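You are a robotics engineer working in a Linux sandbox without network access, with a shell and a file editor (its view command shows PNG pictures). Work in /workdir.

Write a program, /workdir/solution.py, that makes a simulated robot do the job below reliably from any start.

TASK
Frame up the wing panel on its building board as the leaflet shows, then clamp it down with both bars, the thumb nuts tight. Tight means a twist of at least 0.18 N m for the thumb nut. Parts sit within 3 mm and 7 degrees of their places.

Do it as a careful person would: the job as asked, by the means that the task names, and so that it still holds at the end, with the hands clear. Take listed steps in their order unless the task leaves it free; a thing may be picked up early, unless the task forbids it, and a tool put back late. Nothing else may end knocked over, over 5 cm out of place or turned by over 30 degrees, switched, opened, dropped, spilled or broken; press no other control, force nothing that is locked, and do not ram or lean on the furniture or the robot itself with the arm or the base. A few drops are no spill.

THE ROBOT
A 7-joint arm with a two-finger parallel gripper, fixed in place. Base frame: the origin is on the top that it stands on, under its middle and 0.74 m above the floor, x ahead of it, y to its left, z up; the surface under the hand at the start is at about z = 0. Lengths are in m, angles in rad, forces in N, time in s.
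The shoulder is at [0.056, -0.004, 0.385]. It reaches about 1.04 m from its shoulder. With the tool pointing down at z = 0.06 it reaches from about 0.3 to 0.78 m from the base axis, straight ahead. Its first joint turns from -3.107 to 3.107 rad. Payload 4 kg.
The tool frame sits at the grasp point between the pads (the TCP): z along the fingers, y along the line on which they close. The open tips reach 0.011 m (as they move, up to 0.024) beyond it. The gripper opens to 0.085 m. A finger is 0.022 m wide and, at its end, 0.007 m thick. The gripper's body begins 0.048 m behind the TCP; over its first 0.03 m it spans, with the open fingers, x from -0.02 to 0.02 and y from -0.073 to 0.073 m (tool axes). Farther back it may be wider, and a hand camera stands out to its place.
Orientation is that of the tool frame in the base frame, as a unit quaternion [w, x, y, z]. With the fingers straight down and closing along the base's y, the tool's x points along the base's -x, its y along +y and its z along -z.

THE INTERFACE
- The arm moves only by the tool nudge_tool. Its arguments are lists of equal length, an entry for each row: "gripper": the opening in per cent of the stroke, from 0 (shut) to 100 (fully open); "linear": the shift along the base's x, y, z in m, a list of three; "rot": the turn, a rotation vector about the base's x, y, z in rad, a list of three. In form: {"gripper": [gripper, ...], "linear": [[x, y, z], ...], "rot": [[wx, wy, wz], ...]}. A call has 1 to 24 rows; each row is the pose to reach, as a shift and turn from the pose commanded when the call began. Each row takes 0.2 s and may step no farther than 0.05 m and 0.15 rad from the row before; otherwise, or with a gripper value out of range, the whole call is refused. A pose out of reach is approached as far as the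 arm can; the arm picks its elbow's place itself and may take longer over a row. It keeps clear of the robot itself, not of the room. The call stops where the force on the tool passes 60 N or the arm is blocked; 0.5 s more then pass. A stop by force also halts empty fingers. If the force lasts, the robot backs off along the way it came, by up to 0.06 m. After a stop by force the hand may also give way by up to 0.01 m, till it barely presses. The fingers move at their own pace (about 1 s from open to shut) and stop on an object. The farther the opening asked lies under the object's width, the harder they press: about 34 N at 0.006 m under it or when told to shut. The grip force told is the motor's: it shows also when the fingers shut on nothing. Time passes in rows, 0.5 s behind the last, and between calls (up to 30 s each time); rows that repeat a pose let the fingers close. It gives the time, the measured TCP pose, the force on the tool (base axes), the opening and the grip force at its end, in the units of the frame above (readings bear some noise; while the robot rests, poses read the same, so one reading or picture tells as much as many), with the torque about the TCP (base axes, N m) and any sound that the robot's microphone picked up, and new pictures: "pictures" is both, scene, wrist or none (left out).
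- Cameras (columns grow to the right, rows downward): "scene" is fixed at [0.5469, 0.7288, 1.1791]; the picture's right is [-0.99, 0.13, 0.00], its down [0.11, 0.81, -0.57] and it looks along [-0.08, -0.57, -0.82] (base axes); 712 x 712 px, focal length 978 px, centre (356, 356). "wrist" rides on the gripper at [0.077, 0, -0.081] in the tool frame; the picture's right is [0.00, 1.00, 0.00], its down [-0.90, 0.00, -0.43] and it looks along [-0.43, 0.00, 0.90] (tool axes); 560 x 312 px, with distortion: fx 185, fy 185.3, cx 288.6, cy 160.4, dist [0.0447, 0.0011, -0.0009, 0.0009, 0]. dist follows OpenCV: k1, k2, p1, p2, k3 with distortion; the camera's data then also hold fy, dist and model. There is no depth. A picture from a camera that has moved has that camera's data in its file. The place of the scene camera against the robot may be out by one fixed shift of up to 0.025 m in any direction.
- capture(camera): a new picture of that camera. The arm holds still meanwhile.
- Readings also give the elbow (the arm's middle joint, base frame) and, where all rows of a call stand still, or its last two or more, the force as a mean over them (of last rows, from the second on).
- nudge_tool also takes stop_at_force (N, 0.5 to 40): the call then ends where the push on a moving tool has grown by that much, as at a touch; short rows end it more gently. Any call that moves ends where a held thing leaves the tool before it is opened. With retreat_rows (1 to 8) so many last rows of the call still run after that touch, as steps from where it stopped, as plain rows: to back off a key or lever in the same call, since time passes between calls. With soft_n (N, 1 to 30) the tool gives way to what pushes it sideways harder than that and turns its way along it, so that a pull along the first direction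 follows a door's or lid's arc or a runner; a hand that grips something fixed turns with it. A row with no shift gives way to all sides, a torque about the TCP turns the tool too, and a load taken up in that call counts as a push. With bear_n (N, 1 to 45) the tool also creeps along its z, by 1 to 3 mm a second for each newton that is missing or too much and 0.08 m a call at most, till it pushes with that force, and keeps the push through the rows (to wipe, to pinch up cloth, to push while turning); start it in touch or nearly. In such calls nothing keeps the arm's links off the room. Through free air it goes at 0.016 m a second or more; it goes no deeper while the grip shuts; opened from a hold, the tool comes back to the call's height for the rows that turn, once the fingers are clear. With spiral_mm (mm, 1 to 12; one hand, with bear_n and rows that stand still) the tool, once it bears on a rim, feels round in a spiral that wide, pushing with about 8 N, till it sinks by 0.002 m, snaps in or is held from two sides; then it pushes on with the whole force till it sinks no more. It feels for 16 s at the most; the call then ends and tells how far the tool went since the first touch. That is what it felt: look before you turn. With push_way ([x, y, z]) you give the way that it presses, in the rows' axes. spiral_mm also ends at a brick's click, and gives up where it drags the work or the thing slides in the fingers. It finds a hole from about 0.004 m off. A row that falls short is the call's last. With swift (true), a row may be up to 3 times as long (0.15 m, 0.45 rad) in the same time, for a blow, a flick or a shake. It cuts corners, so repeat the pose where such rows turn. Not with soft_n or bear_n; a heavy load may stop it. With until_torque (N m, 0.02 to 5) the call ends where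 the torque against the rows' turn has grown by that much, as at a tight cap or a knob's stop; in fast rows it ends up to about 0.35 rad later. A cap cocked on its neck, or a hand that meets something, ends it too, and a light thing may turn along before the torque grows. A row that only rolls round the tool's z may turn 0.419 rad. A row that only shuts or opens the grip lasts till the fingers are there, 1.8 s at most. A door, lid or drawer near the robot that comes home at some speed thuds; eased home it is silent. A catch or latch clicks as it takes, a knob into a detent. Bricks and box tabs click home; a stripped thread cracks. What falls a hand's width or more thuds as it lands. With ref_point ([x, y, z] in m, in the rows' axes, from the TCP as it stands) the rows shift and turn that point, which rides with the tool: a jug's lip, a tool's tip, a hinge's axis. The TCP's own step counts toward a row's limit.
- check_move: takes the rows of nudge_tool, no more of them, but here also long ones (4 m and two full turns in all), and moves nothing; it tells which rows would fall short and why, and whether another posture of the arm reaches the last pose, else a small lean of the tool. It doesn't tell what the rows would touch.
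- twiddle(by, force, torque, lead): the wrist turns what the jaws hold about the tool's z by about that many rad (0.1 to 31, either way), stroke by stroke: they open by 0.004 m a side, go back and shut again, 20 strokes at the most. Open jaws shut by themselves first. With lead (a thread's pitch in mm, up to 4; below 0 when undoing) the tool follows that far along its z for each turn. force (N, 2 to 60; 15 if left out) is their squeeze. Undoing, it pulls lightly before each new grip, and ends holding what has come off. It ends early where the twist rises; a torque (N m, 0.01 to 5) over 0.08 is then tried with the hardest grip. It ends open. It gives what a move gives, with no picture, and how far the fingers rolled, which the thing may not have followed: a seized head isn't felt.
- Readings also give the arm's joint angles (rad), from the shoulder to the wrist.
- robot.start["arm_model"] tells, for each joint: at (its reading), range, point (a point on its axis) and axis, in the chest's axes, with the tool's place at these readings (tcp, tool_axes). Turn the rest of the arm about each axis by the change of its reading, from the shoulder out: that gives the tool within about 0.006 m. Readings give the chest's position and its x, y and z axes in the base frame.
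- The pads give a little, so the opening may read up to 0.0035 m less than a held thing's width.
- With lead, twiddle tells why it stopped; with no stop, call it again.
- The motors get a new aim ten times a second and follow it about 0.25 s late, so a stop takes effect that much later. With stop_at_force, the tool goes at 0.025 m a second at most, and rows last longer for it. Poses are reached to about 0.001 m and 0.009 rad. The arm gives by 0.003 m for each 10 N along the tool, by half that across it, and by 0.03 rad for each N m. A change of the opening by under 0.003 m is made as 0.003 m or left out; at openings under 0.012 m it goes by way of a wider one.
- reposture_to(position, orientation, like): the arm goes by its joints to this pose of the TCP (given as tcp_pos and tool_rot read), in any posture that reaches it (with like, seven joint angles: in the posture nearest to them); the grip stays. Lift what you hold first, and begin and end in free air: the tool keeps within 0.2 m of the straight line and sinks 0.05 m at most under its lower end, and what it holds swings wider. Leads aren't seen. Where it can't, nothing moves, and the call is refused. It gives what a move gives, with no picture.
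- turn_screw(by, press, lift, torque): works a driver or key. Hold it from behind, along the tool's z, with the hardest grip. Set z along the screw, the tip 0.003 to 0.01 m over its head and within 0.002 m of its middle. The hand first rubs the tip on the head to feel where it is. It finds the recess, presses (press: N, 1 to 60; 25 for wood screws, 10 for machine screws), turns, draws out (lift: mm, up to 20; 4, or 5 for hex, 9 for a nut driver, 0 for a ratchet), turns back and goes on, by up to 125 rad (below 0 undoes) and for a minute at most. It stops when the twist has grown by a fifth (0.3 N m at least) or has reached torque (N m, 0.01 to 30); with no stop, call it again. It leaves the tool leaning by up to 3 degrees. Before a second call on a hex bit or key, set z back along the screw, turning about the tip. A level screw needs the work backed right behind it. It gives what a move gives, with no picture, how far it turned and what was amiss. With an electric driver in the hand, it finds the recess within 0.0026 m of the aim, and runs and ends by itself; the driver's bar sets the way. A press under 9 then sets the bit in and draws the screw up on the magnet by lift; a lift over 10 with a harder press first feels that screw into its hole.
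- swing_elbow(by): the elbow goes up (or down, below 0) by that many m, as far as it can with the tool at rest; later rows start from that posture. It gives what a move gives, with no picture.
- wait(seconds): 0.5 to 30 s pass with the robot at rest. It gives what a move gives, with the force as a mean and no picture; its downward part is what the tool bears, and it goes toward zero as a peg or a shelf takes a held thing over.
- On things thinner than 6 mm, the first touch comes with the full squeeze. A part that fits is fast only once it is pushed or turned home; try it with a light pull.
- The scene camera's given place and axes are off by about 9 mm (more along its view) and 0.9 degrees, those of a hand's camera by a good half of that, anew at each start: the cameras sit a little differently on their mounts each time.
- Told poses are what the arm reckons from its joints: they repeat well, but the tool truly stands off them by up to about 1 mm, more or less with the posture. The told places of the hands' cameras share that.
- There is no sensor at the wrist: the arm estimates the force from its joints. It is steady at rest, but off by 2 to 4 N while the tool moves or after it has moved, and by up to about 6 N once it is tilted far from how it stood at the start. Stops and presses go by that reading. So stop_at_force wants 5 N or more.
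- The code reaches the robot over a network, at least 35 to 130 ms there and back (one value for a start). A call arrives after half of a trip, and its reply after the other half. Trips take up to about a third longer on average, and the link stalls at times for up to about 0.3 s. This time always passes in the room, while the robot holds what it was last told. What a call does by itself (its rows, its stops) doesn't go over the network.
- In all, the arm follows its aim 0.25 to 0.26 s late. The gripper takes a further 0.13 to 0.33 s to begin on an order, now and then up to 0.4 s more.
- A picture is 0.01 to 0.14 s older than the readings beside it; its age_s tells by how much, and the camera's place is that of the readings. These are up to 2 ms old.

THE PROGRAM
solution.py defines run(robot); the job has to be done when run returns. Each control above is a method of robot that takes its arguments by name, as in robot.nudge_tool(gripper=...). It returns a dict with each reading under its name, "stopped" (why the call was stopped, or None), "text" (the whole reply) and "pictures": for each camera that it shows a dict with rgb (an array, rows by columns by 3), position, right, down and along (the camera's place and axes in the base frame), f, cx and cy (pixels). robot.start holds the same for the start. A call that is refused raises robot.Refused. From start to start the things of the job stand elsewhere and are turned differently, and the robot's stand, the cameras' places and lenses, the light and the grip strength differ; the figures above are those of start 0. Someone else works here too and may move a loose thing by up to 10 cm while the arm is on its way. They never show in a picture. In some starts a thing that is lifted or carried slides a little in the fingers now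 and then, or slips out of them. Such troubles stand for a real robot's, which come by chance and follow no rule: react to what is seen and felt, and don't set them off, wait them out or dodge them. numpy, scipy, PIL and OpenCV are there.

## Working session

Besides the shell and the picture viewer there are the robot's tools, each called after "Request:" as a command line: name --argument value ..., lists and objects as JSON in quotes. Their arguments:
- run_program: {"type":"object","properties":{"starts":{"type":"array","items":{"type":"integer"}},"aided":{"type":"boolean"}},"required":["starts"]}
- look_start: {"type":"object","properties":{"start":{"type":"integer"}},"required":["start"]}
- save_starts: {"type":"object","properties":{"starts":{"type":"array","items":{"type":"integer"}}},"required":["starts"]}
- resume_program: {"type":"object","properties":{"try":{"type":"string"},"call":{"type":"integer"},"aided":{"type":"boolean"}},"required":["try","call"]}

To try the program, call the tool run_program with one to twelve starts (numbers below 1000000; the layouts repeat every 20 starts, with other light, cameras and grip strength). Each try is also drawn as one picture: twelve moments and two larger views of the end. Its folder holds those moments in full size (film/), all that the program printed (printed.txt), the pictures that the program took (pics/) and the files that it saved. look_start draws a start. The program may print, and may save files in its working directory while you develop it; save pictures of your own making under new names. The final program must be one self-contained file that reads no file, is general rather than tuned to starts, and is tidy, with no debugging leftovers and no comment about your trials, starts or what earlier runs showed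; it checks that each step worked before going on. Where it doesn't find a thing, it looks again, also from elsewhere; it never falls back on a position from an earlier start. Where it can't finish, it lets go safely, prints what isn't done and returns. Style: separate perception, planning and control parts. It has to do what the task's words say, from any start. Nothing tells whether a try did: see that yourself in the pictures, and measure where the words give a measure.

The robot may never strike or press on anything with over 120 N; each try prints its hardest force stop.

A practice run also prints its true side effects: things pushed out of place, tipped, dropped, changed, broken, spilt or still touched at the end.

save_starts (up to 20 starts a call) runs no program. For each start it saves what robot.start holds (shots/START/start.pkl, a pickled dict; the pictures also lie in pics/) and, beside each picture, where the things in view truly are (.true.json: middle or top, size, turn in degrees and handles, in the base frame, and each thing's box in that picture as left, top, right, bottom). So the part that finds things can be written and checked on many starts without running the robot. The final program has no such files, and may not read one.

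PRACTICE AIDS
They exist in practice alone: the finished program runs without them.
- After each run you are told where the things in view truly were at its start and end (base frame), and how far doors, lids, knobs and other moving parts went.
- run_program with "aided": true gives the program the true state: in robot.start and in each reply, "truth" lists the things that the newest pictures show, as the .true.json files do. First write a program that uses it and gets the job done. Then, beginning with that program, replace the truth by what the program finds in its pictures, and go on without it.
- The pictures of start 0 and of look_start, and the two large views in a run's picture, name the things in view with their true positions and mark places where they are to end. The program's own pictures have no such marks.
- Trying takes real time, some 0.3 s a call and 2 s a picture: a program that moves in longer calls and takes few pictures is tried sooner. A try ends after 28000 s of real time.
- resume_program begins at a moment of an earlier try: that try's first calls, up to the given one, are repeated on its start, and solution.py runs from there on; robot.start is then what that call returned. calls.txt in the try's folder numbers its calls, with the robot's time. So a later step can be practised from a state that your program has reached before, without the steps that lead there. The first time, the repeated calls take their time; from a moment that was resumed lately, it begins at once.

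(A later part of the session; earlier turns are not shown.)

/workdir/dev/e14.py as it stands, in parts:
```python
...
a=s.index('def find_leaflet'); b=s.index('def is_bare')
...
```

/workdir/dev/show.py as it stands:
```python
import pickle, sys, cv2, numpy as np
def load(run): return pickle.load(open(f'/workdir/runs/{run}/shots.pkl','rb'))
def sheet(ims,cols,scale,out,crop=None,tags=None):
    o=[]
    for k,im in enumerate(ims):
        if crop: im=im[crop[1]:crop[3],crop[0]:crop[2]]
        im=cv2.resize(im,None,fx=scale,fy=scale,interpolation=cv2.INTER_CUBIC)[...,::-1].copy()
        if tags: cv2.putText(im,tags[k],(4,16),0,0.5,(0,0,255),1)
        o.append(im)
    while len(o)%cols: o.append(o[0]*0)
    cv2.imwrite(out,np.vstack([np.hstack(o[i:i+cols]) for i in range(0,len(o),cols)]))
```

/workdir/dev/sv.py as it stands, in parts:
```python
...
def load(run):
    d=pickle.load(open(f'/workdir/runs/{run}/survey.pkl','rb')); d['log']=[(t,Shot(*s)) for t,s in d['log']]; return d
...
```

Request:
run_program --starts '[135,136,138,139,140,141,142,143,144,145,146,147]' --aided false

```text
start 135: the program ran to its end; ended at 1207 s after 569 calls; force stops 0; side effects: none; picture: runs/038_start135/film.png
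truly, at the start (base frame, m): leading edge strip middle [0.496, -0.086, 0.017], turned -135.0 degrees; main spar middle [0.501, -0.114, 0.02], turned -135.0 degrees; rear spar middle [0.517, -0.129, 0.018], turned -135.0 degrees; top stringer middle [0.544, -0.134, 0.016], turned -135.0 degrees; trailing edge strip middle [0.565, -0.155, 0.016], turned -135.0 degrees; root rib middle [0.627, 0.214, 0.018], turned -135.0 degrees; root rib middle [0.589, 0.176, 0.018], turned -135.0 degrees; wing rib middle [0.646, 0.233, 0.018], turned -135.0 degrees; wing rib middle [0.608, 0.195, 0.018], turned -135.0 degrees; wing rib middle [0.57, 0.157, 0.018], turned -135.0 degrees; wing rib middle [0.225, -0.188, 0.018], turned -135.0 degrees; wing rib middle [0.206, -0.207, 0.018], turned -135.0 degrees; wing rib middle [0.187, -0.226, 0.018], turned -135.0 degrees; wing rib middle [0.168, -0.246, 0.018], turned -135.0 degrees; wing rib middle [0.149, -0.265, 0.018], turned -135.0 degrees; wing tip block middle [0.311, -0.3, 0.017], turned -135.0 degrees
truly, at the end (base frame, m): leading edge strip middle [0.352, 0.058, 0.023], turned -135.0 degrees; main spar middle [0.364, 0.023, 0.026], turned -135.0 degrees; rear spar middle [0.4, -0.012, 0.024], turned -135.0 degrees; top stringer middle [0.39, 0.02, 0.033], turned -135.0 degrees; trailing edge strip middle [0.434, -0.025, 0.022], turned -135.0 degrees; root rib middle [0.482, 0.111, 0.028], turned -135.0 degrees; root rib middle [0.509, 0.137, 0.028], turned -135.0 degrees; wing rib middle [0.267, -0.104, 0.028], turned -135.0 degrees; wing rib middle [0.428, 0.057, 0.028], turned -135.0 degrees; wing rib middle [0.455, 0.084, 0.028], turned -135.0 degrees; wing rib middle [0.401, 0.03, 0.028], turned -135.0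 degrees; wing rib middle [0.374, 0.003, 0.028], turned -135.0 degrees; wing rib middle [0.347, -0.023, 0.028], turned -135.0 degrees; wing rib middle [0.321, -0.05, 0.028], turned -135.0 degrees; wing rib middle [0.294, -0.077, 0.028], turned -135.0 degrees; wing tip block middle [0.252, -0.124, 0.027], turned -135.0 degrees
The panel is framed up and clamped down.

start 136: the program ran to its end; ended at 1217 s after 585 calls; force stops 0; side effects: none; picture: runs/038_start136/film.png
truly, at the start (base frame, m): leading edge strip middle [0.412, 0.19, 0.017], turned -90.0 degrees; main spar middle [0.435, 0.174, 0.02], turned -90.0 degrees; rear spar middle [0.457, 0.174, 0.018], turned -90.0 degrees; top stringer middle [0.479, 0.19, 0.016], turned -90.0 degrees; trailing edge strip middle [0.509, 0.19, 0.016], turned -90.0 degrees; root rib middle [0.292, 0.495, 0.018], turned -90.0 degrees; root rib middle [0.292, 0.441, 0.018], turned -90.0 degrees; wing rib middle [0.292, 0.522, 0.018], turned -90.0 degrees; wing rib middle [0.292, 0.468, 0.018], turned -90.0 degrees; wing rib middle [0.292, 0.414, 0.018], turned -90.0 degrees; wing rib middle [0.292, -0.074, 0.018], turned -90.0 degrees; wing rib middle [0.292, -0.101, 0.018], turned -90.0 degrees; wing rib middle [0.292, -0.128, 0.018], turned -90.0 degrees; wing rib middle [0.292, -0.155, 0.018], turned -90.0 degrees; wing rib middle [0.292, -0.182, 0.018], turned -90.0 degrees; wing tip block middle [0.432, -0.093, 0.017], turned -90.0 degrees
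truly, at the end (base frame, m): leading edge strip middle [0.208, 0.19, 0.023], turned -90.0 degrees; main spar middle [0.241, 0.174, 0.026], turned -90.0 degrees; rear spar middle [0.291, 0.174, 0.024], turned -90.0 degrees; top stringer middle [0.262, 0.191, 0.033], turned -90.0 degrees; trailing edge strip middle [0.325, 0.19, 0.022], turned -90.0 degrees; root rib middle [0.263, 0.319, 0.028], turned -90.0 degrees; root rib middle [0.263, 0.357, 0.028], turned -90.0 degrees; wing rib middle [0.262, 0.015, 0.028], turned -90.0 degrees; wing rib middle [0.263, 0.243, 0.028], turned -90.0 degrees; wing rib middle [0.263, 0.281, 0.028], turned -90.0 degrees; wing rib middle [0.262, 0.205, 0.028], turned -90.0 degrees; wing rib middle [0.262, 0.167, 0.028], turned -90.0 degrees; wing rib middle [0.262, 0.129, 0.028], turned -90.0 degrees; wing rib middle [0.262, 0.091, 0.028], turned -90.0 degrees; wing rib middle [0.262, 0.053, 0.028], turned -90.0 degrees; wing tip block middle [0.265, -0.01, 0.027], turned -90.0 degrees
The panel is framed up and clamped down.

start 138: the program ran to its end; ended at 1171 s after 568 calls; force stops 0; side effects: none; picture: runs/038_start138/film.png
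truly, at the start (base frame, m): leading edge strip middle [0.496, -0.086, 0.017], turned -135.0 degrees; main spar middle [0.501, -0.114, 0.02], turned -135.0 degrees; rear spar middle [0.517, -0.129, 0.018], turned -135.0 degrees; top stringer middle [0.544, -0.134, 0.016], turned -135.0 degrees; trailing edge strip middle [0.565, -0.155, 0.016], turned -135.0 degrees; root rib middle [0.627, 0.214, 0.018], turned -135.0 degrees; root rib middle [0.589, 0.176, 0.018], turned -135.0 degrees; wing rib middle [0.646, 0.233, 0.018], turned -135.0 degrees; wing rib middle [0.608, 0.195, 0.018], turned -135.0 degrees; wing rib middle [0.57, 0.157, 0.018], turned -135.0 degrees; wing rib middle [0.225, -0.188, 0.018], turned -135.0 degrees; wing rib middle [0.206, -0.207, 0.018], turned -135.0 degrees; wing rib middle [0.187, -0.226, 0.018], turned -135.0 degrees; wing rib middle [0.168, -0.246, 0.018], turned -135.0 degrees; wing rib middle [0.149, -0.265, 0.018], turned -135.0 degrees; wing tip block middle [0.311, -0.3, 0.017], turned -135.0 degrees
truly, at the end (base frame, m): leading edge strip middle [0.352, 0.058, 0.023], turned -135.0 degrees; main spar middle [0.364, 0.024, 0.026], turned -135.0 degrees; rear spar middle [0.4, -0.012, 0.024], turned -135.0 degrees; top stringer middle [0.391, 0.02, 0.033], turned -135.0 degrees; trailing edge strip middle [0.435, -0.024, 0.022], turned -135.0 degrees; root rib middle [0.482, 0.111, 0.028], turned -135.0 degrees; root rib middle [0.509, 0.138, 0.028], turned -135.0 degrees; wing rib middle [0.267, -0.103, 0.028], turned -135.0 degrees; wing rib middle [0.428, 0.057, 0.028], turned -135.0 degrees; wing rib middle [0.455, 0.084, 0.028], turned -135.0 degrees; wing rib middle [0.402, 0.03, 0.028], turned -135.0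 degrees; wing rib middle [0.374, 0.004, 0.028], turned -135.0 degrees; wing rib middle [0.347, -0.023, 0.028], turned -135.0 degrees; wing rib middle [0.321, -0.05, 0.028], turned -135.0 degrees; wing rib middle [0.294, -0.077, 0.028], turned -135.0 degrees; wing tip block middle [0.252, -0.123, 0.027], turned -135.0 degrees
The panel is framed up and clamped down.

start 139: the program ran to its end; ended at 1102 s after 519 calls; force stops 0; side effects: none; picture: runs/038_start139/film.png
truly, at the start (base frame, m): leading edge strip middle [0.496, -0.086, 0.017], turned -135.0 degrees; main spar middle [0.501, -0.114, 0.02], turned -135.0 degrees; rear spar middle [0.517, -0.129, 0.018], turned -135.0 degrees; top stringer middle [0.544, -0.134, 0.016], turned -135.0 degrees; trailing edge strip middle [0.565, -0.155, 0.016], turned -135.0 degrees; root rib middle [0.627, 0.214, 0.018], turned -135.0 degrees; root rib middle [0.589, 0.176, 0.018], turned -135.0 degrees; wing rib middle [0.646, 0.233, 0.018], turned -135.0 degrees; wing rib middle [0.608, 0.195, 0.018], turned -135.0 degrees; wing rib middle [0.57, 0.157, 0.018], turned -135.0 degrees; wing rib middle [0.225, -0.188, 0.018], turned -135.0 degrees; wing rib middle [0.206, -0.207, 0.018], turned -135.0 degrees; wing rib middle [0.187, -0.226, 0.018], turned -135.0 degrees; wing rib middle [0.168, -0.246, 0.018], turned -135.0 degrees; wing rib middle [0.149, -0.265, 0.018], turned -135.0 degrees; wing tip block middle [0.311, -0.3, 0.017], turned -135.0 degrees
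truly, at the end (base frame, m): leading edge strip middle [0.352, 0.058, 0.023], turned -135.0 degrees; main spar middle [0.364, 0.024, 0.026], turned -135.0 degrees; rear spar middle [0.4, -0.012, 0.024], turned -135.0 degrees; top stringer middle [0.39, 0.02, 0.033], turned -135.0 degrees; trailing edge strip middle [0.435, -0.024, 0.022], turned -135.0 degrees; root rib middle [0.482, 0.111, 0.028], turned -135.0 degrees; root rib middle [0.509, 0.138, 0.028], turned -135.0 degrees; wing rib middle [0.267, -0.104, 0.028], turned -135.0 degrees; wing rib middle [0.428, 0.057, 0.028], turned -135.0 degrees; wing rib middle [0.455, 0.084, 0.028], turned -135.0 degrees; wing rib middle [0.401, 0.03, 0.028], turned -135.0 degrees; wing rib middle [0.374, 0.003, 0.028], turned -135.0 degrees; wing rib middle [0.347, -0.023, 0.028], turned -135.0 degrees; wing rib middle [0.32, -0.05, 0.028], turned -135.0 degrees; wing rib middle [0.294, -0.077, 0.028], turned -135.0 degrees; wing tip block middle [0.252, -0.123, 0.027], turned -135.0 degrees
The panel is framed up and clamped down.

start 140: the program ran to its end; ended at 1194 s after 560 calls; force stops 0; side effects: none; picture: runs/038_start140/film.png
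truly, at the start (base frame, m): leading edge strip middle [0.496, -0.086, 0.017], turned -135.0 degrees; main spar middle [0.501, -0.114, 0.02], turned -135.0 degrees; rear spar middle [0.517, -0.129, 0.018], turned -135.0 degrees; top stringer middle [0.544, -0.134, 0.016], turned -135.0 degrees; trailing edge strip middle [0.565, -0.155, 0.016], turned -135.0 degrees; root rib middle [0.627, 0.214, 0.018], turned -135.0 degrees; root rib middle [0.589, 0.176, 0.018], turned -135.0 degrees; wing rib middle [0.646, 0.233, 0.018], turned -135.0 degrees; wing rib middle [0.608, 0.195, 0.018], turned -135.0 degrees; wing rib middle [0.57, 0.157, 0.018], turned -135.0 degrees; wing rib middle [0.225, -0.188, 0.018], turned -135.0 degrees; wing rib middle [0.206, -0.207, 0.018], turned -135.0 degrees; wing rib middle [0.187, -0.226, 0.018], turned -135.0 degrees; wing rib middle [0.168, -0.246, 0.018], turned -135.0 degrees; wing rib middle [0.149, -0.265, 0.018], turned -135.0 degrees; wing tip block middle [0.311, -0.3, 0.017], turned -135.0 degrees
truly, at the end (base frame, m): leading edge strip middle [0.352, 0.058, 0.023], turned -135.0 degrees; main spar middle [0.365, 0.023, 0.026], turned -135.0 degrees; rear spar middle [0.4, -0.012, 0.024], turned -135.0 degrees; top stringer middle [0.39, 0.019, 0.033], turned -135.0 degrees; trailing edge strip middle [0.434, -0.024, 0.022], turned -135.0 degrees; root rib middle [0.482, 0.111, 0.028], turned -135.0 degrees; root rib middle [0.509, 0.138, 0.028], turned -135.0 degrees; wing rib middle [0.267, -0.104, 0.028], turned -135.0 degrees; wing rib middle [0.428, 0.057, 0.028], turned -135.0 degrees; wing rib middle [0.455, 0.084, 0.028], turned -135.0 degrees; wing rib middle [0.402, 0.031, 0.028], turned -135.0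 degrees; wing rib middle [0.375, 0.004, 0.028], turned -135.0 degrees; wing rib middle [0.348, -0.023, 0.028], turned -135.0 degrees; wing rib middle [0.321, -0.05, 0.028], turned -135.0 degrees; wing rib middle [0.294, -0.077, 0.028], turned -135.0 degrees; wing tip block middle [0.252, -0.124, 0.027], turned -136.0 degrees
The panel is framed up and clamped down.

start 141: the program ran to its end; ended at 1328 s after 636 calls; force stops 0; side effects: none; picture: runs/038_start141/film.png
truly, at the start (base frame, m): leading edge strip middle [0.496, -0.086, 0.017], turned -135.0 degrees; main spar middle [0.501, -0.114, 0.02], turned -135.0 degrees; rear spar middle [0.517, -0.129, 0.018], turned -135.0 degrees; top stringer middle [0.544, -0.134, 0.016], turned -135.0 degrees; trailing edge strip middle [0.565, -0.155, 0.016], turned -135.0 degrees; root rib middle [0.627, 0.214, 0.018], turned -135.0 degrees; root rib middle [0.589, 0.176, 0.018], turned -135.0 degrees; wing rib middle [0.646, 0.233, 0.018], turned -135.0 degrees; wing rib middle [0.608, 0.195, 0.018], turned -135.0 degrees; wing rib middle [0.57, 0.157, 0.018], turned -135.0 degrees; wing rib middle [0.225, -0.188, 0.018], turned -135.0 degrees; wing rib middle [0.206, -0.207, 0.018], turned -135.0 degrees; wing rib middle [0.187, -0.226, 0.018], turned -135.0 degrees; wing rib middle [0.168, -0.246, 0.018], turned -135.0 degrees; wing rib middle [0.149, -0.265, 0.018], turned -135.0 degrees; wing tip block middle [0.311, -0.3, 0.017], turned -135.0 degrees
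truly, at the end (base frame, m): leading edge strip middle [0.352, 0.058, 0.023], turned -135.0 degrees; main spar middle [0.364, 0.023, 0.026], turned -135.0 degrees; rear spar middle [0.399, -0.012, 0.024], turned -135.0 degrees; top stringer middle [0.39, 0.02, 0.033], turned -135.0 degrees; trailing edge strip middle [0.434, -0.024, 0.022], turned -135.0 degrees; root rib middle [0.481, 0.111, 0.028], turned -135.0 degrees; root rib middle [0.508, 0.138, 0.028], turned -135.0 degrees; wing rib middle [0.267, -0.105, 0.028], turned -135.0 degrees; wing rib middle [0.428, 0.057, 0.028], turned -135.0 degrees; wing rib middle [0.455, 0.084, 0.028], turned -135.0 degrees; wing rib middle [0.401, 0.03, 0.028], turned -135.0 degrees; wing rib middle [0.374, 0.003, 0.028], turned -135.0 degrees; wing rib middle [0.347, -0.024, 0.028], turned -135.0 degrees; wing rib middle [0.32, -0.051, 0.028], turned -135.0 degrees; wing rib middle [0.294, -0.078, 0.028], turned -135.0 degrees; wing tip block middle [0.252, -0.124, 0.027], turned -135.0 degrees
The panel is framed up and clamped down.

start 142: the program ran to its end; ended at 1218 s after 621 calls; force stops 0; side effects: none; picture: runs/038_start142/film.png
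truly, at the start (base frame, m): leading edge strip middle [0.567, -0.015, 0.017], turned -135.0 degrees; main spar middle [0.572, -0.043, 0.02], turned -135.0 degrees; rear spar middle [0.583, -0.063, 0.018], turned -135.0 degrees; top stringer middle [0.614, -0.063, 0.016], turned -135.0 degrees; trailing edge strip middle [0.636, -0.084, 0.016], turned -135.0 degrees; root rib middle [0.698, 0.285, 0.018], turned -135.0 degrees; root rib middle [0.66, 0.247, 0.018], turned -135.0 degrees; wing rib middle [0.717, 0.304, 0.018], turned -135.0 degrees; wing rib middle [0.679, 0.266, 0.018], turned -135.0 degrees; wing rib middle [0.641, 0.228, 0.018], turned -135.0 degrees; wing rib middle [0.296, -0.117, 0.018], turned -135.0 degrees; wing rib middle [0.277, -0.137, 0.018], turned -135.0 degrees; wing rib middle [0.258, -0.156, 0.018], turned -135.0 degrees; wing rib middle [0.239, -0.175, 0.018], turned -135.0 degrees; wing rib middle [0.219, -0.194, 0.018], turned -135.0 degrees; wing tip block middle [0.388, -0.224, 0.017], turned -139.0 degrees
truly, at the end (base frame, m): leading edge strip middle [0.423, 0.128, 0.023], turned -135.0 degrees; main spar middle [0.435, 0.094, 0.026], turned -135.0 degrees; rear spar middle [0.47, 0.059, 0.024], turned -135.0 degrees; top stringer middle [0.461, 0.09, 0.033], turned -135.0 degrees; trailing edge strip middle [0.505, 0.047, 0.022], turned -135.0 degrees; root rib middle [0.553, 0.181, 0.028], turned -135.0 degrees; root rib middle [0.58, 0.208, 0.028], turned -135.0 degrees; wing rib middle [0.337, -0.033, 0.028], turned -135.0 degrees; wing rib middle [0.499, 0.128, 0.028], turned -135.0 degrees; wing rib middle [0.526, 0.154, 0.028], turned -135.0 degrees; wing rib middle [0.472, 0.101, 0.028], turned -135.0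 degrees; wing rib middle [0.445, 0.074, 0.028], turned -135.0 degrees; wing rib middle [0.418, 0.047, 0.028], turned -135.0 degrees; wing rib middle [0.391, 0.021, 0.028], turned -135.0 degrees; wing rib middle [0.364, -0.006, 0.028], turned -135.0 degrees; wing tip block middle [0.322, -0.052, 0.027], turned -135.0 degrees
The panel is framed up and clamped down.

start 143: the program ran to its end; ended at 1200 s after 572 calls; force stops 0; side effects: none; picture: runs/038_start143/film.png
truly, at the start (base frame, m): leading edge strip middle [0.412, 0.19, 0.017], turned -90.0 degrees; main spar middle [0.435, 0.174, 0.02], turned -90.0 degrees; rear spar middle [0.457, 0.174, 0.018], turned -90.0 degrees; top stringer middle [0.479, 0.19, 0.016], turned -90.0 degrees; trailing edge strip middle [0.509, 0.19, 0.016], turned -90.0 degrees; root rib middle [0.292, 0.495, 0.018], turned -90.0 degrees; root rib middle [0.292, 0.441, 0.018], turned -90.0 degrees; wing rib middle [0.292, 0.522, 0.018], turned -90.0 degrees; wing rib middle [0.292, 0.468, 0.018], turned -90.0 degrees; wing rib middle [0.292, 0.414, 0.018], turned -90.0 degrees; wing rib middle [0.292, -0.074, 0.018], turned -90.0 degrees; wing rib middle [0.292, -0.101, 0.018], turned -90.0 degrees; wing rib middle [0.292, -0.128, 0.018], turned -90.0 degrees; wing rib middle [0.292, -0.155, 0.018], turned -90.0 degrees; wing rib middle [0.292, -0.182, 0.018], turned -90.0 degrees; wing tip block middle [0.431, -0.102, 0.017], turned -90.0 degrees
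truly, at the end (base frame, m): leading edge strip middle [0.208, 0.19, 0.023], turned -90.0 degrees; main spar middle [0.241, 0.174, 0.026], turned -90.0 degrees; rear spar middle [0.291, 0.174, 0.024], turned -90.0 degrees; top stringer middle [0.262, 0.191, 0.033], turned -90.0 degrees; trailing edge strip middle [0.325, 0.19, 0.022], turned -90.0 degrees; root rib middle [0.262, 0.319, 0.028], turned -90.0 degrees; root rib middle [0.262, 0.357, 0.028], turned -90.0 degrees; wing rib middle [0.262, 0.015, 0.028], turned -91.0 degrees; wing rib middle [0.262, 0.243, 0.028], turned -90.0 degrees; wing rib middle [0.262, 0.281, 0.028], turned -90.0 degrees; wing rib middle [0.262, 0.205, 0.028], turned -90.0 degrees; wing rib middle [0.262, 0.167, 0.028], turned -90.0 degrees; wing rib middle [0.262, 0.129, 0.028], turned -90.0 degrees; wing rib middle [0.262, 0.091, 0.028], turned -90.0 degrees; wing rib middle [0.262, 0.053, 0.028], turned -90.0 degrees; wing tip block middle [0.265, -0.01, 0.027], turned -90.0 degrees
The panel is framed up and clamped down.

start 144: the program ran to its end; ended at 1181 s after 576 calls; force stops 0; side effects: none; picture: runs/038_start144/film.png
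truly, at the start (base frame, m): leading edge strip middle [0.492, -0.091, 0.017], turned -135.0 degrees; main spar middle [0.501, -0.114, 0.02], turned -135.0 degrees; rear spar middle [0.517, -0.129, 0.018], turned -135.0 degrees; top stringer middle [0.544, -0.134, 0.016], turned -135.0 degrees; trailing edge strip middle [0.565, -0.155, 0.016], turned -135.0 degrees; root rib middle [0.627, 0.214, 0.018], turned -135.0 degrees; root rib middle [0.589, 0.176, 0.018], turned -135.0 degrees; wing rib middle [0.646, 0.233, 0.018], turned -135.0 degrees; wing rib middle [0.608, 0.195, 0.018], turned -135.0 degrees; wing rib middle [0.57, 0.157, 0.018], turned -135.0 degrees; wing rib middle [0.225, -0.188, 0.018], turned -135.0 degrees; wing rib middle [0.206, -0.207, 0.018], turned -135.0 degrees; wing rib middle [0.187, -0.226, 0.018], turned -135.0 degrees; wing rib middle [0.168, -0.246, 0.018], turned -135.0 degrees; wing rib middle [0.149, -0.265, 0.018], turned -135.0 degrees; wing tip block middle [0.312, -0.3, 0.017], turned -133.0 degrees
truly, at the end (base frame, m): leading edge strip middle [0.352, 0.058, 0.023], turned -135.0 degrees; main spar middle [0.364, 0.023, 0.026], turned -135.0 degrees; rear spar middle [0.4, -0.012, 0.024], turned -135.0 degrees; top stringer middle [0.39, 0.02, 0.033], turned -135.0 degrees; trailing edge strip middle [0.435, -0.024, 0.022], turned -135.0 degrees; root rib middle [0.482, 0.111, 0.028], turned -135.0 degrees; root rib middle [0.508, 0.138, 0.028], turned -135.0 degrees; wing rib middle [0.267, -0.104, 0.028], turned -135.0 degrees; wing rib middle [0.428, 0.057, 0.028], turned -135.0 degrees; wing rib middle [0.455, 0.084, 0.028], turned -135.0 degrees; wing rib middle [0.401, 0.031, 0.028], turned -135.0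 degrees; wing rib middle [0.374, 0.004, 0.028], turned -135.0 degrees; wing rib middle [0.347, -0.023, 0.028], turned -135.0 degrees; wing rib middle [0.321, -0.05, 0.028], turned -135.0 degrees; wing rib middle [0.294, -0.077, 0.028], turned -135.0 degrees; wing tip block middle [0.252, -0.124, 0.027], turned -135.0 degrees
The panel is framed up and clamped down.

start 145: the program ran to its end; ended at 1193 s after 584 calls; force stops 0; side effects: none; picture: runs/038_start145/film.png
truly, at the start (base frame, m): leading edge strip middle [0.532, -0.051, 0.017], turned -135.0 degrees; main spar middle [0.537, -0.078, 0.02], turned -135.0 degrees; rear spar middle [0.552, -0.094, 0.018], turned -135.0 degrees; top stringer middle [0.579, -0.098, 0.016], turned -135.0 degrees; trailing edge strip middle [0.6, -0.119, 0.016], turned -135.0 degrees; root rib middle [0.663, 0.25, 0.018], turned -135.0 degrees; root rib middle [0.625, 0.211, 0.018], turned -135.0 degrees; wing rib middle [0.682, 0.269, 0.018], turned -135.0 degrees; wing rib middle [0.644, 0.23, 0.018], turned -135.0 degrees; wing rib middle [0.605, 0.192, 0.018], turned -135.0 degrees; wing rib middle [0.26, -0.153, 0.018], turned -135.0 degrees; wing rib middle [0.241, -0.172, 0.018], turned -135.0 degrees; wing rib middle [0.222, -0.191, 0.018], turned -135.0 degrees; wing rib middle [0.203, -0.21, 0.018], turned -135.0 degrees; wing rib middle [0.184, -0.229, 0.018], turned -135.0 degrees; wing tip block middle [0.334, -0.277, 0.017], turned -135.0 degrees
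truly, at the end (base frame, m): leading edge strip middle [0.387, 0.093, 0.023], turned -135.0 degrees; main spar middle [0.4, 0.059, 0.026], turned -135.0 degrees; rear spar middle [0.435, 0.023, 0.024], turned -135.0 degrees; top stringer middle [0.426, 0.054, 0.033], turned -135.0 degrees; trailing edge strip middle [0.47, 0.011, 0.022], turned -135.0 degrees; root rib middle [0.544, 0.173, 0.028], turned -135.0 degrees; root rib middle [0.517, 0.146, 0.028], turned -135.0 degrees; wing rib middle [0.302, -0.069, 0.028], turned -135.0 degrees; wing rib middle [0.464, 0.092, 0.028], turned -135.0 degrees; wing rib middle [0.491, 0.119, 0.028], turned -135.0 degrees; wing rib middle [0.437, 0.065, 0.028], turned -135.0 degrees; wing rib middle [0.41, 0.038, 0.028], turned -135.0 degrees; wing rib middle [0.383, 0.011, 0.028], turned -135.0 degrees; wing rib middle [0.356, -0.015, 0.028], turned -135.0 degrees; wing rib middle [0.329, -0.042, 0.028], turned -135.0 degrees; wing tip block middle [0.287, -0.089, 0.027], turned -135.0 degrees
The panel is framed up and clamped down.

start 146: the program ran to its end; ended at 1150 s after 550 calls; force stops 0; side effects: none; picture: runs/038_start146/film.png
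truly, at the start (base frame, m): leading edge strip middle [0.567, -0.015, 0.017], turned -135.0 degrees; main spar middle [0.572, -0.043, 0.02], turned -135.0 degrees; rear spar middle [0.588, -0.059, 0.018], turned -135.0 degrees; top stringer middle [0.614, -0.063, 0.016], turned -135.0 degrees; trailing edge strip middle [0.636, -0.084, 0.016], turned -135.0 degrees; root rib middle [0.698, 0.285, 0.018], turned -135.0 degrees; root rib middle [0.66, 0.247, 0.018], turned -135.0 degrees; wing rib middle [0.717, 0.304, 0.018], turned -135.0 degrees; wing rib middle [0.679, 0.266, 0.018], turned -135.0 degrees; wing rib middle [0.641, 0.228, 0.018], turned -135.0 degrees; wing rib middle [0.296, -0.117, 0.018], turned -135.0 degrees; wing rib middle [0.277, -0.137, 0.018], turned -135.0 degrees; wing rib middle [0.258, -0.156, 0.018], turned -135.0 degrees; wing rib middle [0.239, -0.175, 0.018], turned -135.0 degrees; wing rib middle [0.219, -0.194, 0.018], turned -135.0 degrees; wing tip block middle [0.382, -0.229, 0.017], turned -135.0 degrees
truly, at the end (base frame, m): leading edge strip middle [0.423, 0.129, 0.023], turned -135.0 degrees; main spar middle [0.435, 0.094, 0.026], turned -135.0 degrees; rear spar middle [0.471, 0.059, 0.024], turned -135.0 degrees; top stringer middle [0.461, 0.09, 0.033], turned -135.0 degrees; trailing edge strip middle [0.505, 0.047, 0.022], turned -135.0 degrees; root rib middle [0.553, 0.182, 0.028], turned -135.0 degrees; root rib middle [0.58, 0.209, 0.028], turned -135.0 degrees; wing rib middle [0.338, -0.033, 0.028], turned -135.0 degrees; wing rib middle [0.499, 0.128, 0.028], turned -135.0 degrees; wing rib middle [0.526, 0.155, 0.028], turned -135.0 degrees; wing rib middle [0.472, 0.101, 0.028], turned -135.0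 degrees; wing rib middle [0.445, 0.074, 0.028], turned -135.0 degrees; wing rib middle [0.419, 0.047, 0.028], turned -135.0 degrees; wing rib middle [0.392, 0.02, 0.028], turned -135.0 degrees; wing rib middle [0.365, -0.006, 0.028], turned -135.0 degrees; wing tip block middle [0.323, -0.053, 0.027], turned -136.0 degrees
The panel is framed up and clamped down.

start 147: the program ran to its end; ended at 1305 s after 638 calls; force stops 0; side effects: none; picture: runs/038_start147/film.png
truly, at the start (base frame, m): leading edge strip middle [0.412, 0.19, 0.017], turned -90.0 degrees; main spar middle [0.435, 0.174, 0.02], turned -90.0 degrees; rear spar middle [0.457, 0.174, 0.018], turned -90.0 degrees; top stringer middle [0.479, 0.19, 0.016], turned -90.0 degrees; trailing edge strip middle [0.509, 0.19, 0.016], turned -90.0 degrees; root rib middle [0.292, 0.495, 0.018], turned -90.0 degrees; root rib middle [0.292, 0.441, 0.018], turned -90.0 degrees; wing rib middle [0.292, 0.522, 0.018], turned -90.0 degrees; wing rib middle [0.292, 0.468, 0.018], turned -90.0 degrees; wing rib middle [0.292, 0.414, 0.018], turned -90.0 degrees; wing rib middle [0.292, -0.074, 0.018], turned -90.0 degrees; wing rib middle [0.292, -0.101, 0.018], turned -90.0 degrees; wing rib middle [0.292, -0.128, 0.018], turned -90.0 degrees; wing rib middle [0.292, -0.155, 0.018], turned -90.0 degrees; wing rib middle [0.292, -0.182, 0.018], turned -90.0 degrees; wing tip block middle [0.431, -0.083, 0.017], turned -87.0 degrees
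truly, at the end (base frame, m): leading edge strip middle [0.208, 0.19, 0.023], turned -90.0 degrees; main spar middle [0.241, 0.174, 0.026], turned -90.0 degrees; rear spar middle [0.291, 0.174, 0.024], turned -90.0 degrees; top stringer middle [0.262, 0.191, 0.033], turned -90.0 degrees; trailing edge strip middle [0.325, 0.19, 0.022], turned -90.0 degrees; root rib middle [0.262, 0.319, 0.028], turned -90.0 degrees; root rib middle [0.262, 0.357, 0.028], turned -90.0 degrees; wing rib middle [0.262, 0.015, 0.028], turned -90.0 degrees; wing rib middle [0.262, 0.243, 0.028], turned -90.0 degrees; wing rib middle [0.262, 0.281, 0.028], turned -90.0 degrees; wing rib middle [0.262, 0.205, 0.028], turned -90.0 degrees; wing rib middle [0.262, 0.167, 0.028], turned -90.0 degrees; wing rib middle [0.262, 0.129, 0.028], turned -90.0 degrees; wing rib middle [0.262, 0.091, 0.028], turned -90.0 degrees; wing rib middle [0.262, 0.053, 0.028], turned -90.0 degrees; wing tip block middle [0.265, -0.01, 0.027], turned -90.0 degrees
The panel is framed up and clamped down.
```

```bash
cd /workdir; ls runs/038_start135 runs/038_start135/film; grep -n twiddle runs/038_start135/calls.txt | head -20; tail -3 runs/038_start135/calls.txt; cat runs/038_start135/printed.txt; for r in runs/038_*; do echo $r $(grep -c twiddle $r/calls.txt) $(grep -ci "left the tool" $r/calls.txt); done
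```

```text
runs/038_start135:
calls.txt
film
film.png
pics
printed.txt
solution.py

runs/038_start135/film:
00_0s.png
01_36s.png
02_75s.png
03_113s.png
04_183s.png
05_257s.png
06_354s.png
07_486s.png
08_669s.png
09_895s.png
10_1088s.png
11_1207s.png
484:484 763.5 s twiddle
489:489 836.8 s twiddle
497:497 895.2 s twiddle
501:501 918.0 s twiddle
527:527 1016.5 s twiddle
531:531 1088.5 s twiddle
535:535 1141.8 s twiddle
539:539 1163.0 s twiddle
567 1203.7 s capture
568 1206.4 s nudge_tool
569 1206.5 s capture
The panel is framed up and clamped down.
runs/038_start135 8 0
runs/038_start136 8 0
runs/038_start138 8 0
runs/038_start139 8 0
runs/038_start140 8 0
runs/038_start141 9 0
runs/038_start142 8 0
runs/038_start143 8 0
runs/038_start144 8 0
runs/038_start145 8 0
runs/038_start146 8 0
runs/038_start147 9 0
```

View /workdir/runs/038_start141/film.png

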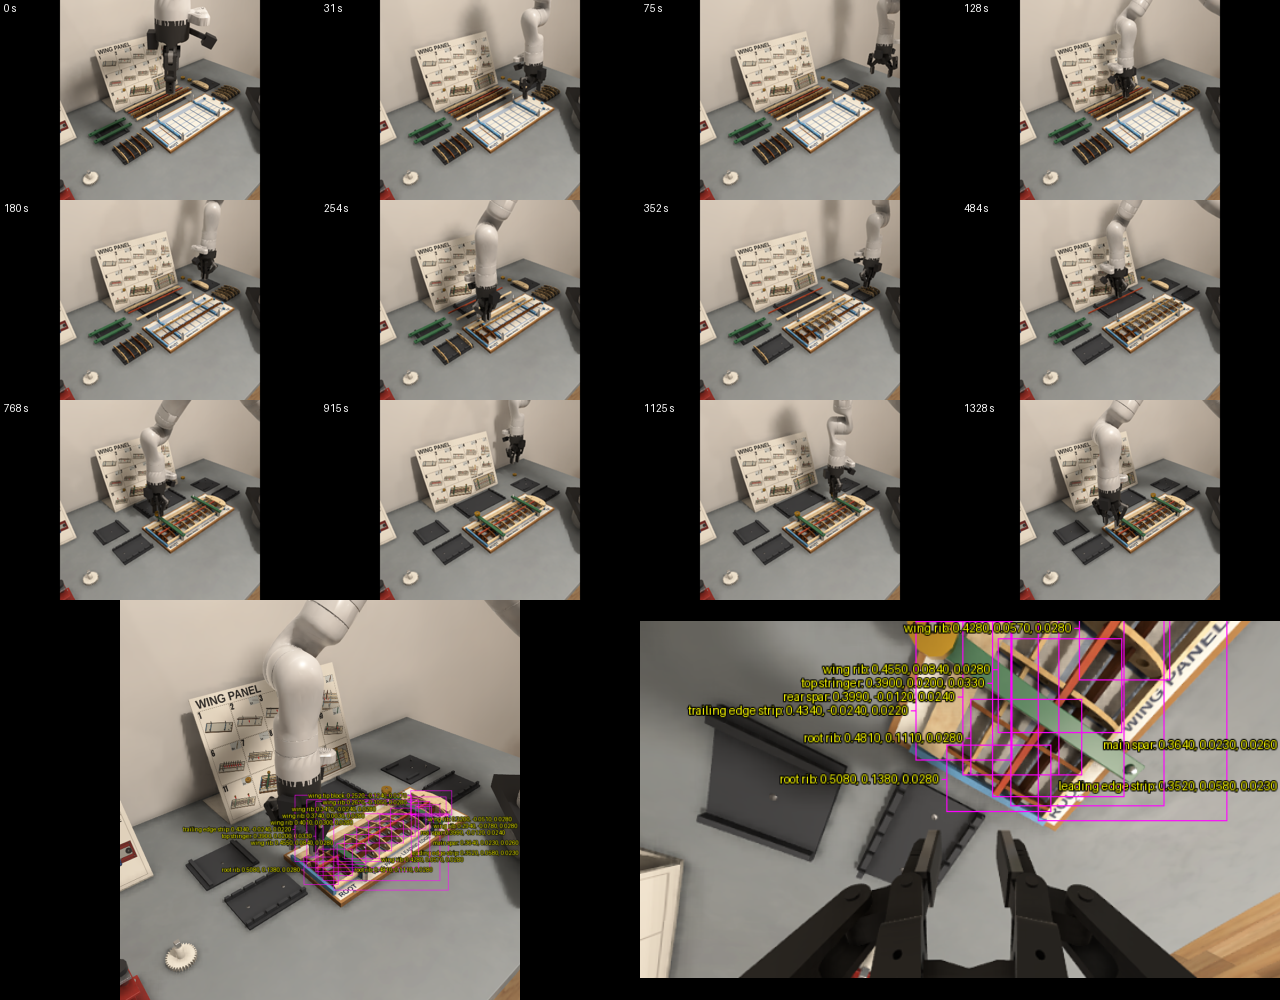

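```bash
cd /workdir/dev; cat > t114.py <<'E'
import glob,cv2,sys,numpy as np
from show import sheet
ims=[]
for r in sorted(glob.glob('/workdir/runs/038_*')):
    c=open(r+'/calls.txt').read().split('\n'); last=max(int(l.split()[0]) for l in c if 'twiddle' in l)
    pics=[p for p in sorted(glob.glob(r+'/pics/*_wrist.png')) if int(p.split('/')[-1][:3])>last]
    print(r[-3:],len(pics),end='; ')
    im=cv2.imread(pics[int(sys.argv[1])])[...,::-1]
    ims.append(cv2.putText(im.copy(),r[-3:],(5,15),0,0.5,(255,0,0),1))
sheet(ims,3,1,'/workdir/v/a.png')
E
python t114.py 8
```

```text
135 19; 136 19; 138 19; 139 19; 140 19; 141 23; 142 26; 143 19; 144 19; 145 19; 146 19; 147 19; 
```

View /workdir/v/a.png

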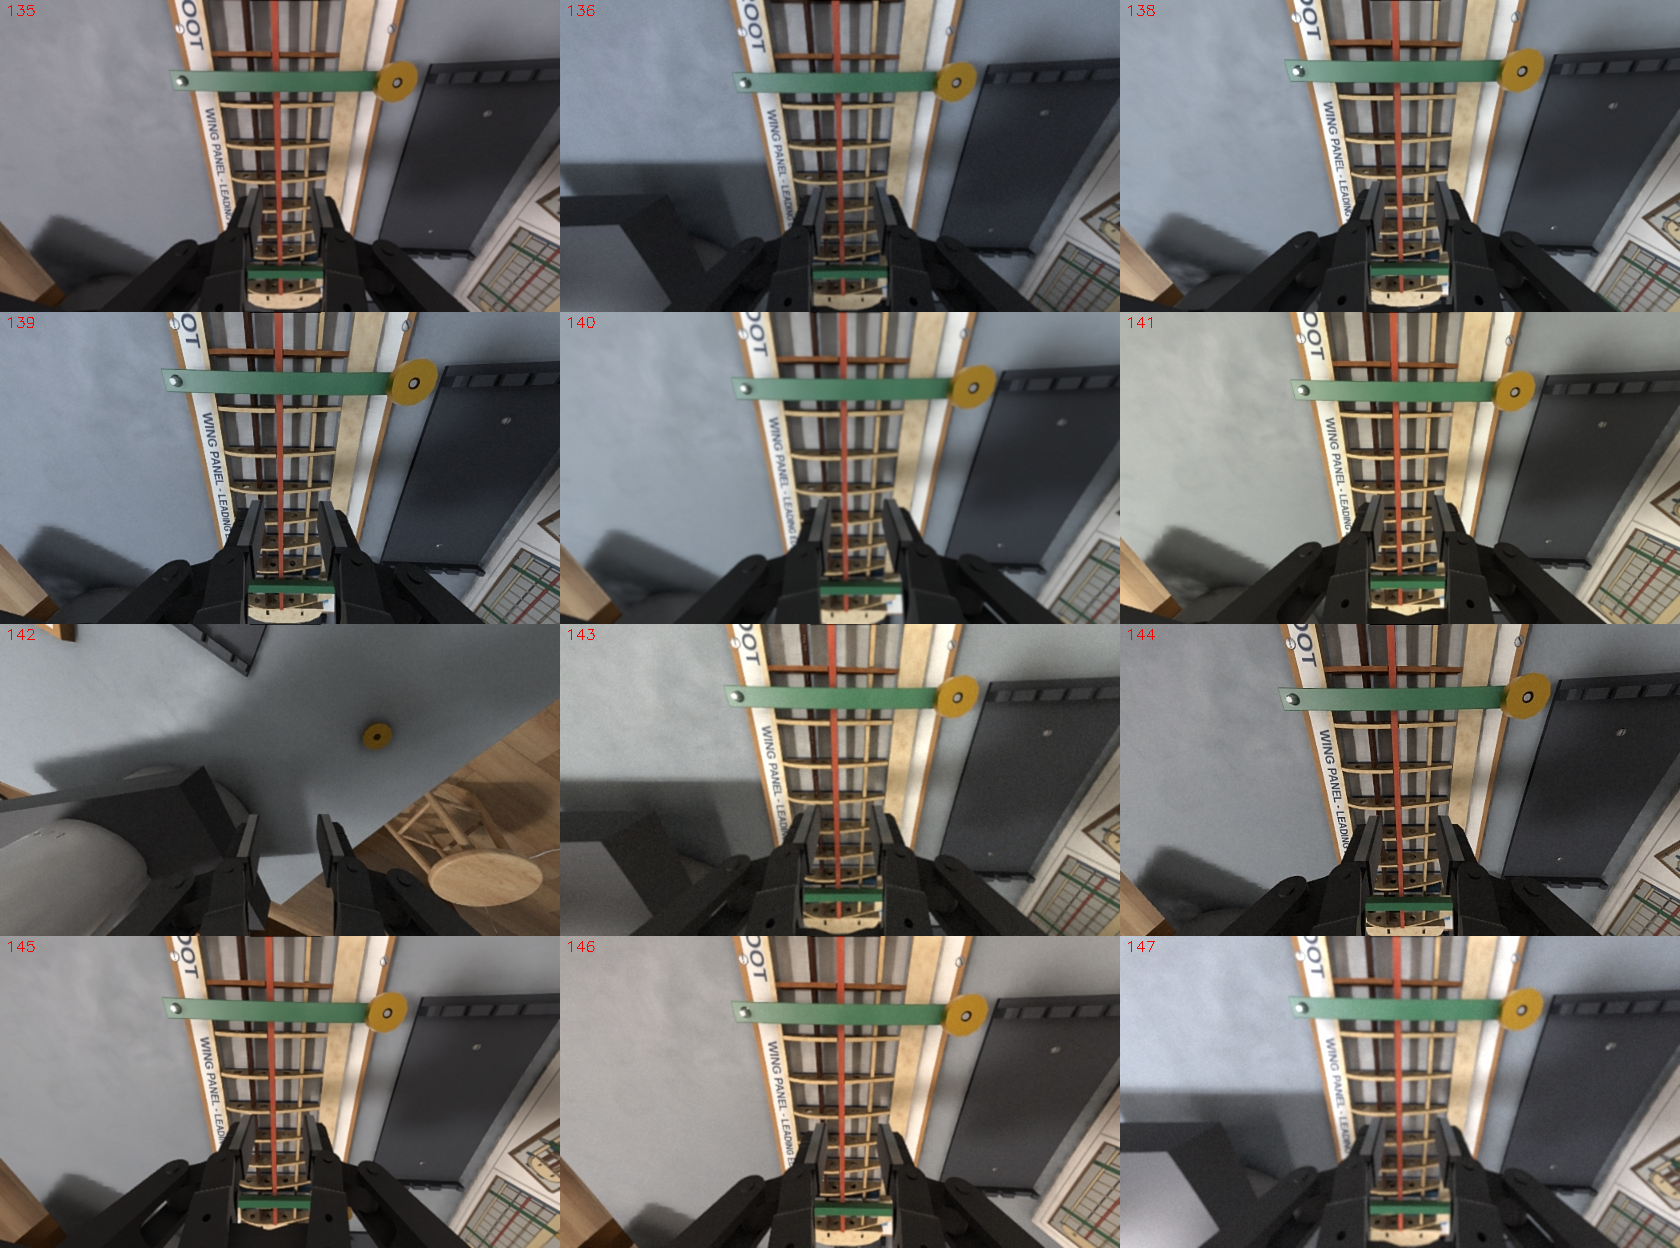

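```bash
cd /workdir/dev; python t114.py -6; echo; tail -32 ../runs/038_start142/calls.txt | tr '\n' ';'; echo; ls ../runs/038_start142/pics/*_wrist.png | tail -28 | sed 's/.*\///' | tr '\n' ' '; echo;  tail -36 ../runs/038_start141/calls.txt | tr '\n' ';'
```

```text
135 19; 136 19; 138 19; 139 19; 140 19; 141 23; 142 26; 143 19; 144 19; 145 19; 146 19; 147 19; 
590 1165.2 s nudge_tool;591 1178.3 s twiddle;592 1179.7 s nudge_tool;593 1180.7 s nudge_tool;594 1180.7 s capture;595 1182.7 s nudge_tool;596 1182.7 s capture;597 1184.9 s nudge_tool;598 1185.0 s capture;599 1189.4 s nudge_tool;600 1189.5 s capture;601 1191.5 s nudge_tool;602 1191.5 s capture;603 1193.9 s nudge_tool;604 1194.0 s capture;605 1197.3 s nudge_tool;606 1197.4 s capture;607 1200.0 s nudge_tool;608 1200.0 s capture;609 1201.8 s nudge_tool;610 1201.9 s capture;611 1203.7 s nudge_tool;612 1203.7 s capture;613 1206.3 s nudge_tool;614 1206.4 s capture;615 1210.0 s nudge_tool;616 1210.0 s capture;617 1212.3 s swing_elbow;618 1215.7 s nudge_tool;619 1215.7 s capture;620 1218.3 s nudge_tool;621 1218.4 s capture;
588_wrist.png 590_wrist.png 592_wrist.png 595_wrist.png 597_wrist.png 599_wrist.png 601_wrist.png 603_wrist.png 605_wrist.png 607_wrist.png 610_wrist.png 612_wrist.png 614_wrist.png 619_wrist.png 649_wrist.png 651_wrist.png 653_wrist.png 655_wrist.png 657_wrist.png 659_wrist.png 661_wrist.png 663_wrist.png 665_wrist.png 667_wrist.png 669_wrist.png 671_wrist.png 674_wrist.png 676_wrist.png 
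601 1277.0 s capture;602 1279.2 s nudge_tool;603 1279.3 s capture;604 1283.7 s nudge_tool;605 1283.8 s capture;606 1285.8 s nudge_tool;607 1285.8 s capture;608 1288.0 s swing_elbow;609 1290.3 s nudge_tool;610 1290.4 s capture;611 1293.8 s nudge_tool;612 1293.9 s capture;613 1296.5 s nudge_tool;614 1296.6 s capture;615 1298.2 s nudge_tool;616 1298.3 s capture;617 1300.1 s nudge_tool;618 1300.2 s capture;619 1302.8 s nudge_tool;620 1302.9 s capture;621 1304.6 s swing_elbow;622 1308.0 s nudge_tool;623 1308.0 s capture;624 1311.6 s swing_elbow;625 1315.0 s nudge_tool;626 1315.1 s capture;627 1317.7 s nudge_tool;628 1317.8 s capture;629 1321.0 s nudge_tool;630 1321.0 s capture;631 1323.0 s nudge_tool;632 1323.1 s capture;633 1325.9 s nudge_tool;634 1326.0 s capture;635 1328.2 s nudge_tool;636 1328.3 s capture;
```

View /workdir/v/a.png

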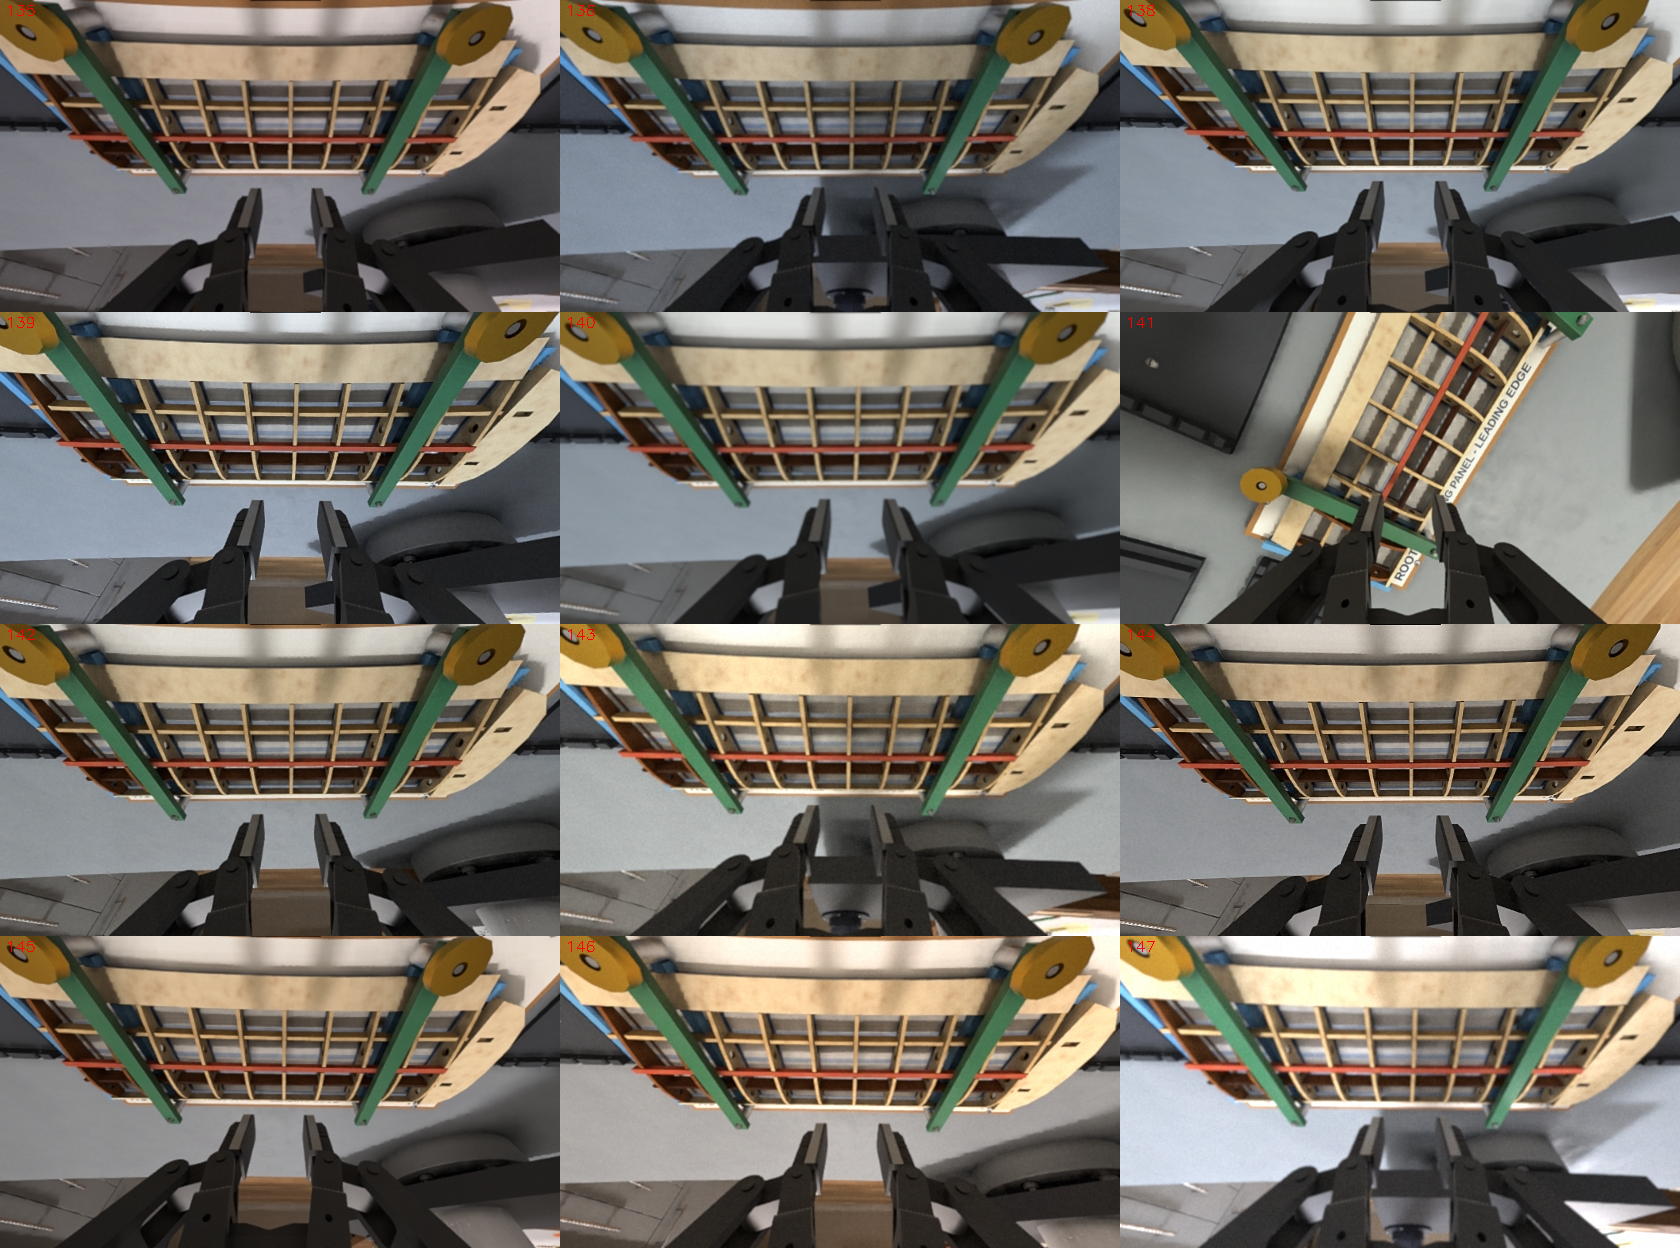

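```bash
cd /workdir/dev; cat > t115.py <<'E'
import glob,json,re,numpy as np,sys
# board frame from the true end places of the first root rib and the stringer
B={135:(.390,.020,-135),136:(.262,.190,-90),138:(.390,.020,-135),139:(.390,.020,-135),140:(.390,.020,-135),141:(.390,.020,-135),142:(.461,.090,-135),143:(.262,.190,-90),144:(.390,.020,-135),145:(.426,.055,-135),146:(.461,.090,-135),147:(.262,.190,-90)}
def seq(n):
    x,y,a=B[n]; a=np.radians(a); Rm=np.array([[np.cos(a),np.sin(a)],[-np.sin(a),np.cos(a)]]); out=[]
    for f in sorted(glob.glob(f'/workdir/runs/038_start{n}/pics/*_wrist.json')):
        p=json.load(open(f)); r,d,al=(np.array(p[k]) for k in('right','down','along'))
        tx=-0.90*d-0.43*al; tz=-0.43*d+0.90*al; tcp=np.array(p['position'])-0.077*tx+0.081*tz
        q=Rm@(tcp[:2]-(x,y))*1000+(-20,0)
        out.append((f.split('/')[-1][:3],int(q[0]),int(q[1]),int(tcp[2]*1000)))
    return out
if __name__=='__main__':
  for n in B:
    s=seq(n); low=[t for t in s if t[3]<82 and not(-215<t[1]<250 and -90<t[2]<105 and t[3]>85)]
    print(n,len(s),len(low),' '.join('%s(%d,%d,%d)'%t for t in low) if n in(139,) else '')
E
python t115.py
```

```text
135 149 21 
136 158 22 
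138 149 20 
139 144 20 085(-3,174,69) 109(-4,195,69) 132(-20,245,65) 155(-271,35,71) 174(-325,35,72) 193(-244,35,70) 211(-297,35,70) 229(243,37,69) 248(270,35,69) 266(297,34,69) 287(324,34,69) 306(351,37,69) 326(-352,40,70) 350(-17,150,68) 373(-17,216,66) 400(262,195,72) 421(-315,145,70) 444(-315,194,70) 464(288,319,59) 509(441,82,59)
140 144 20 
141 176 24 
142 169 22 
143 148 21 
144 154 21 
145 153 21 
146 144 20 
147 167 23 
```

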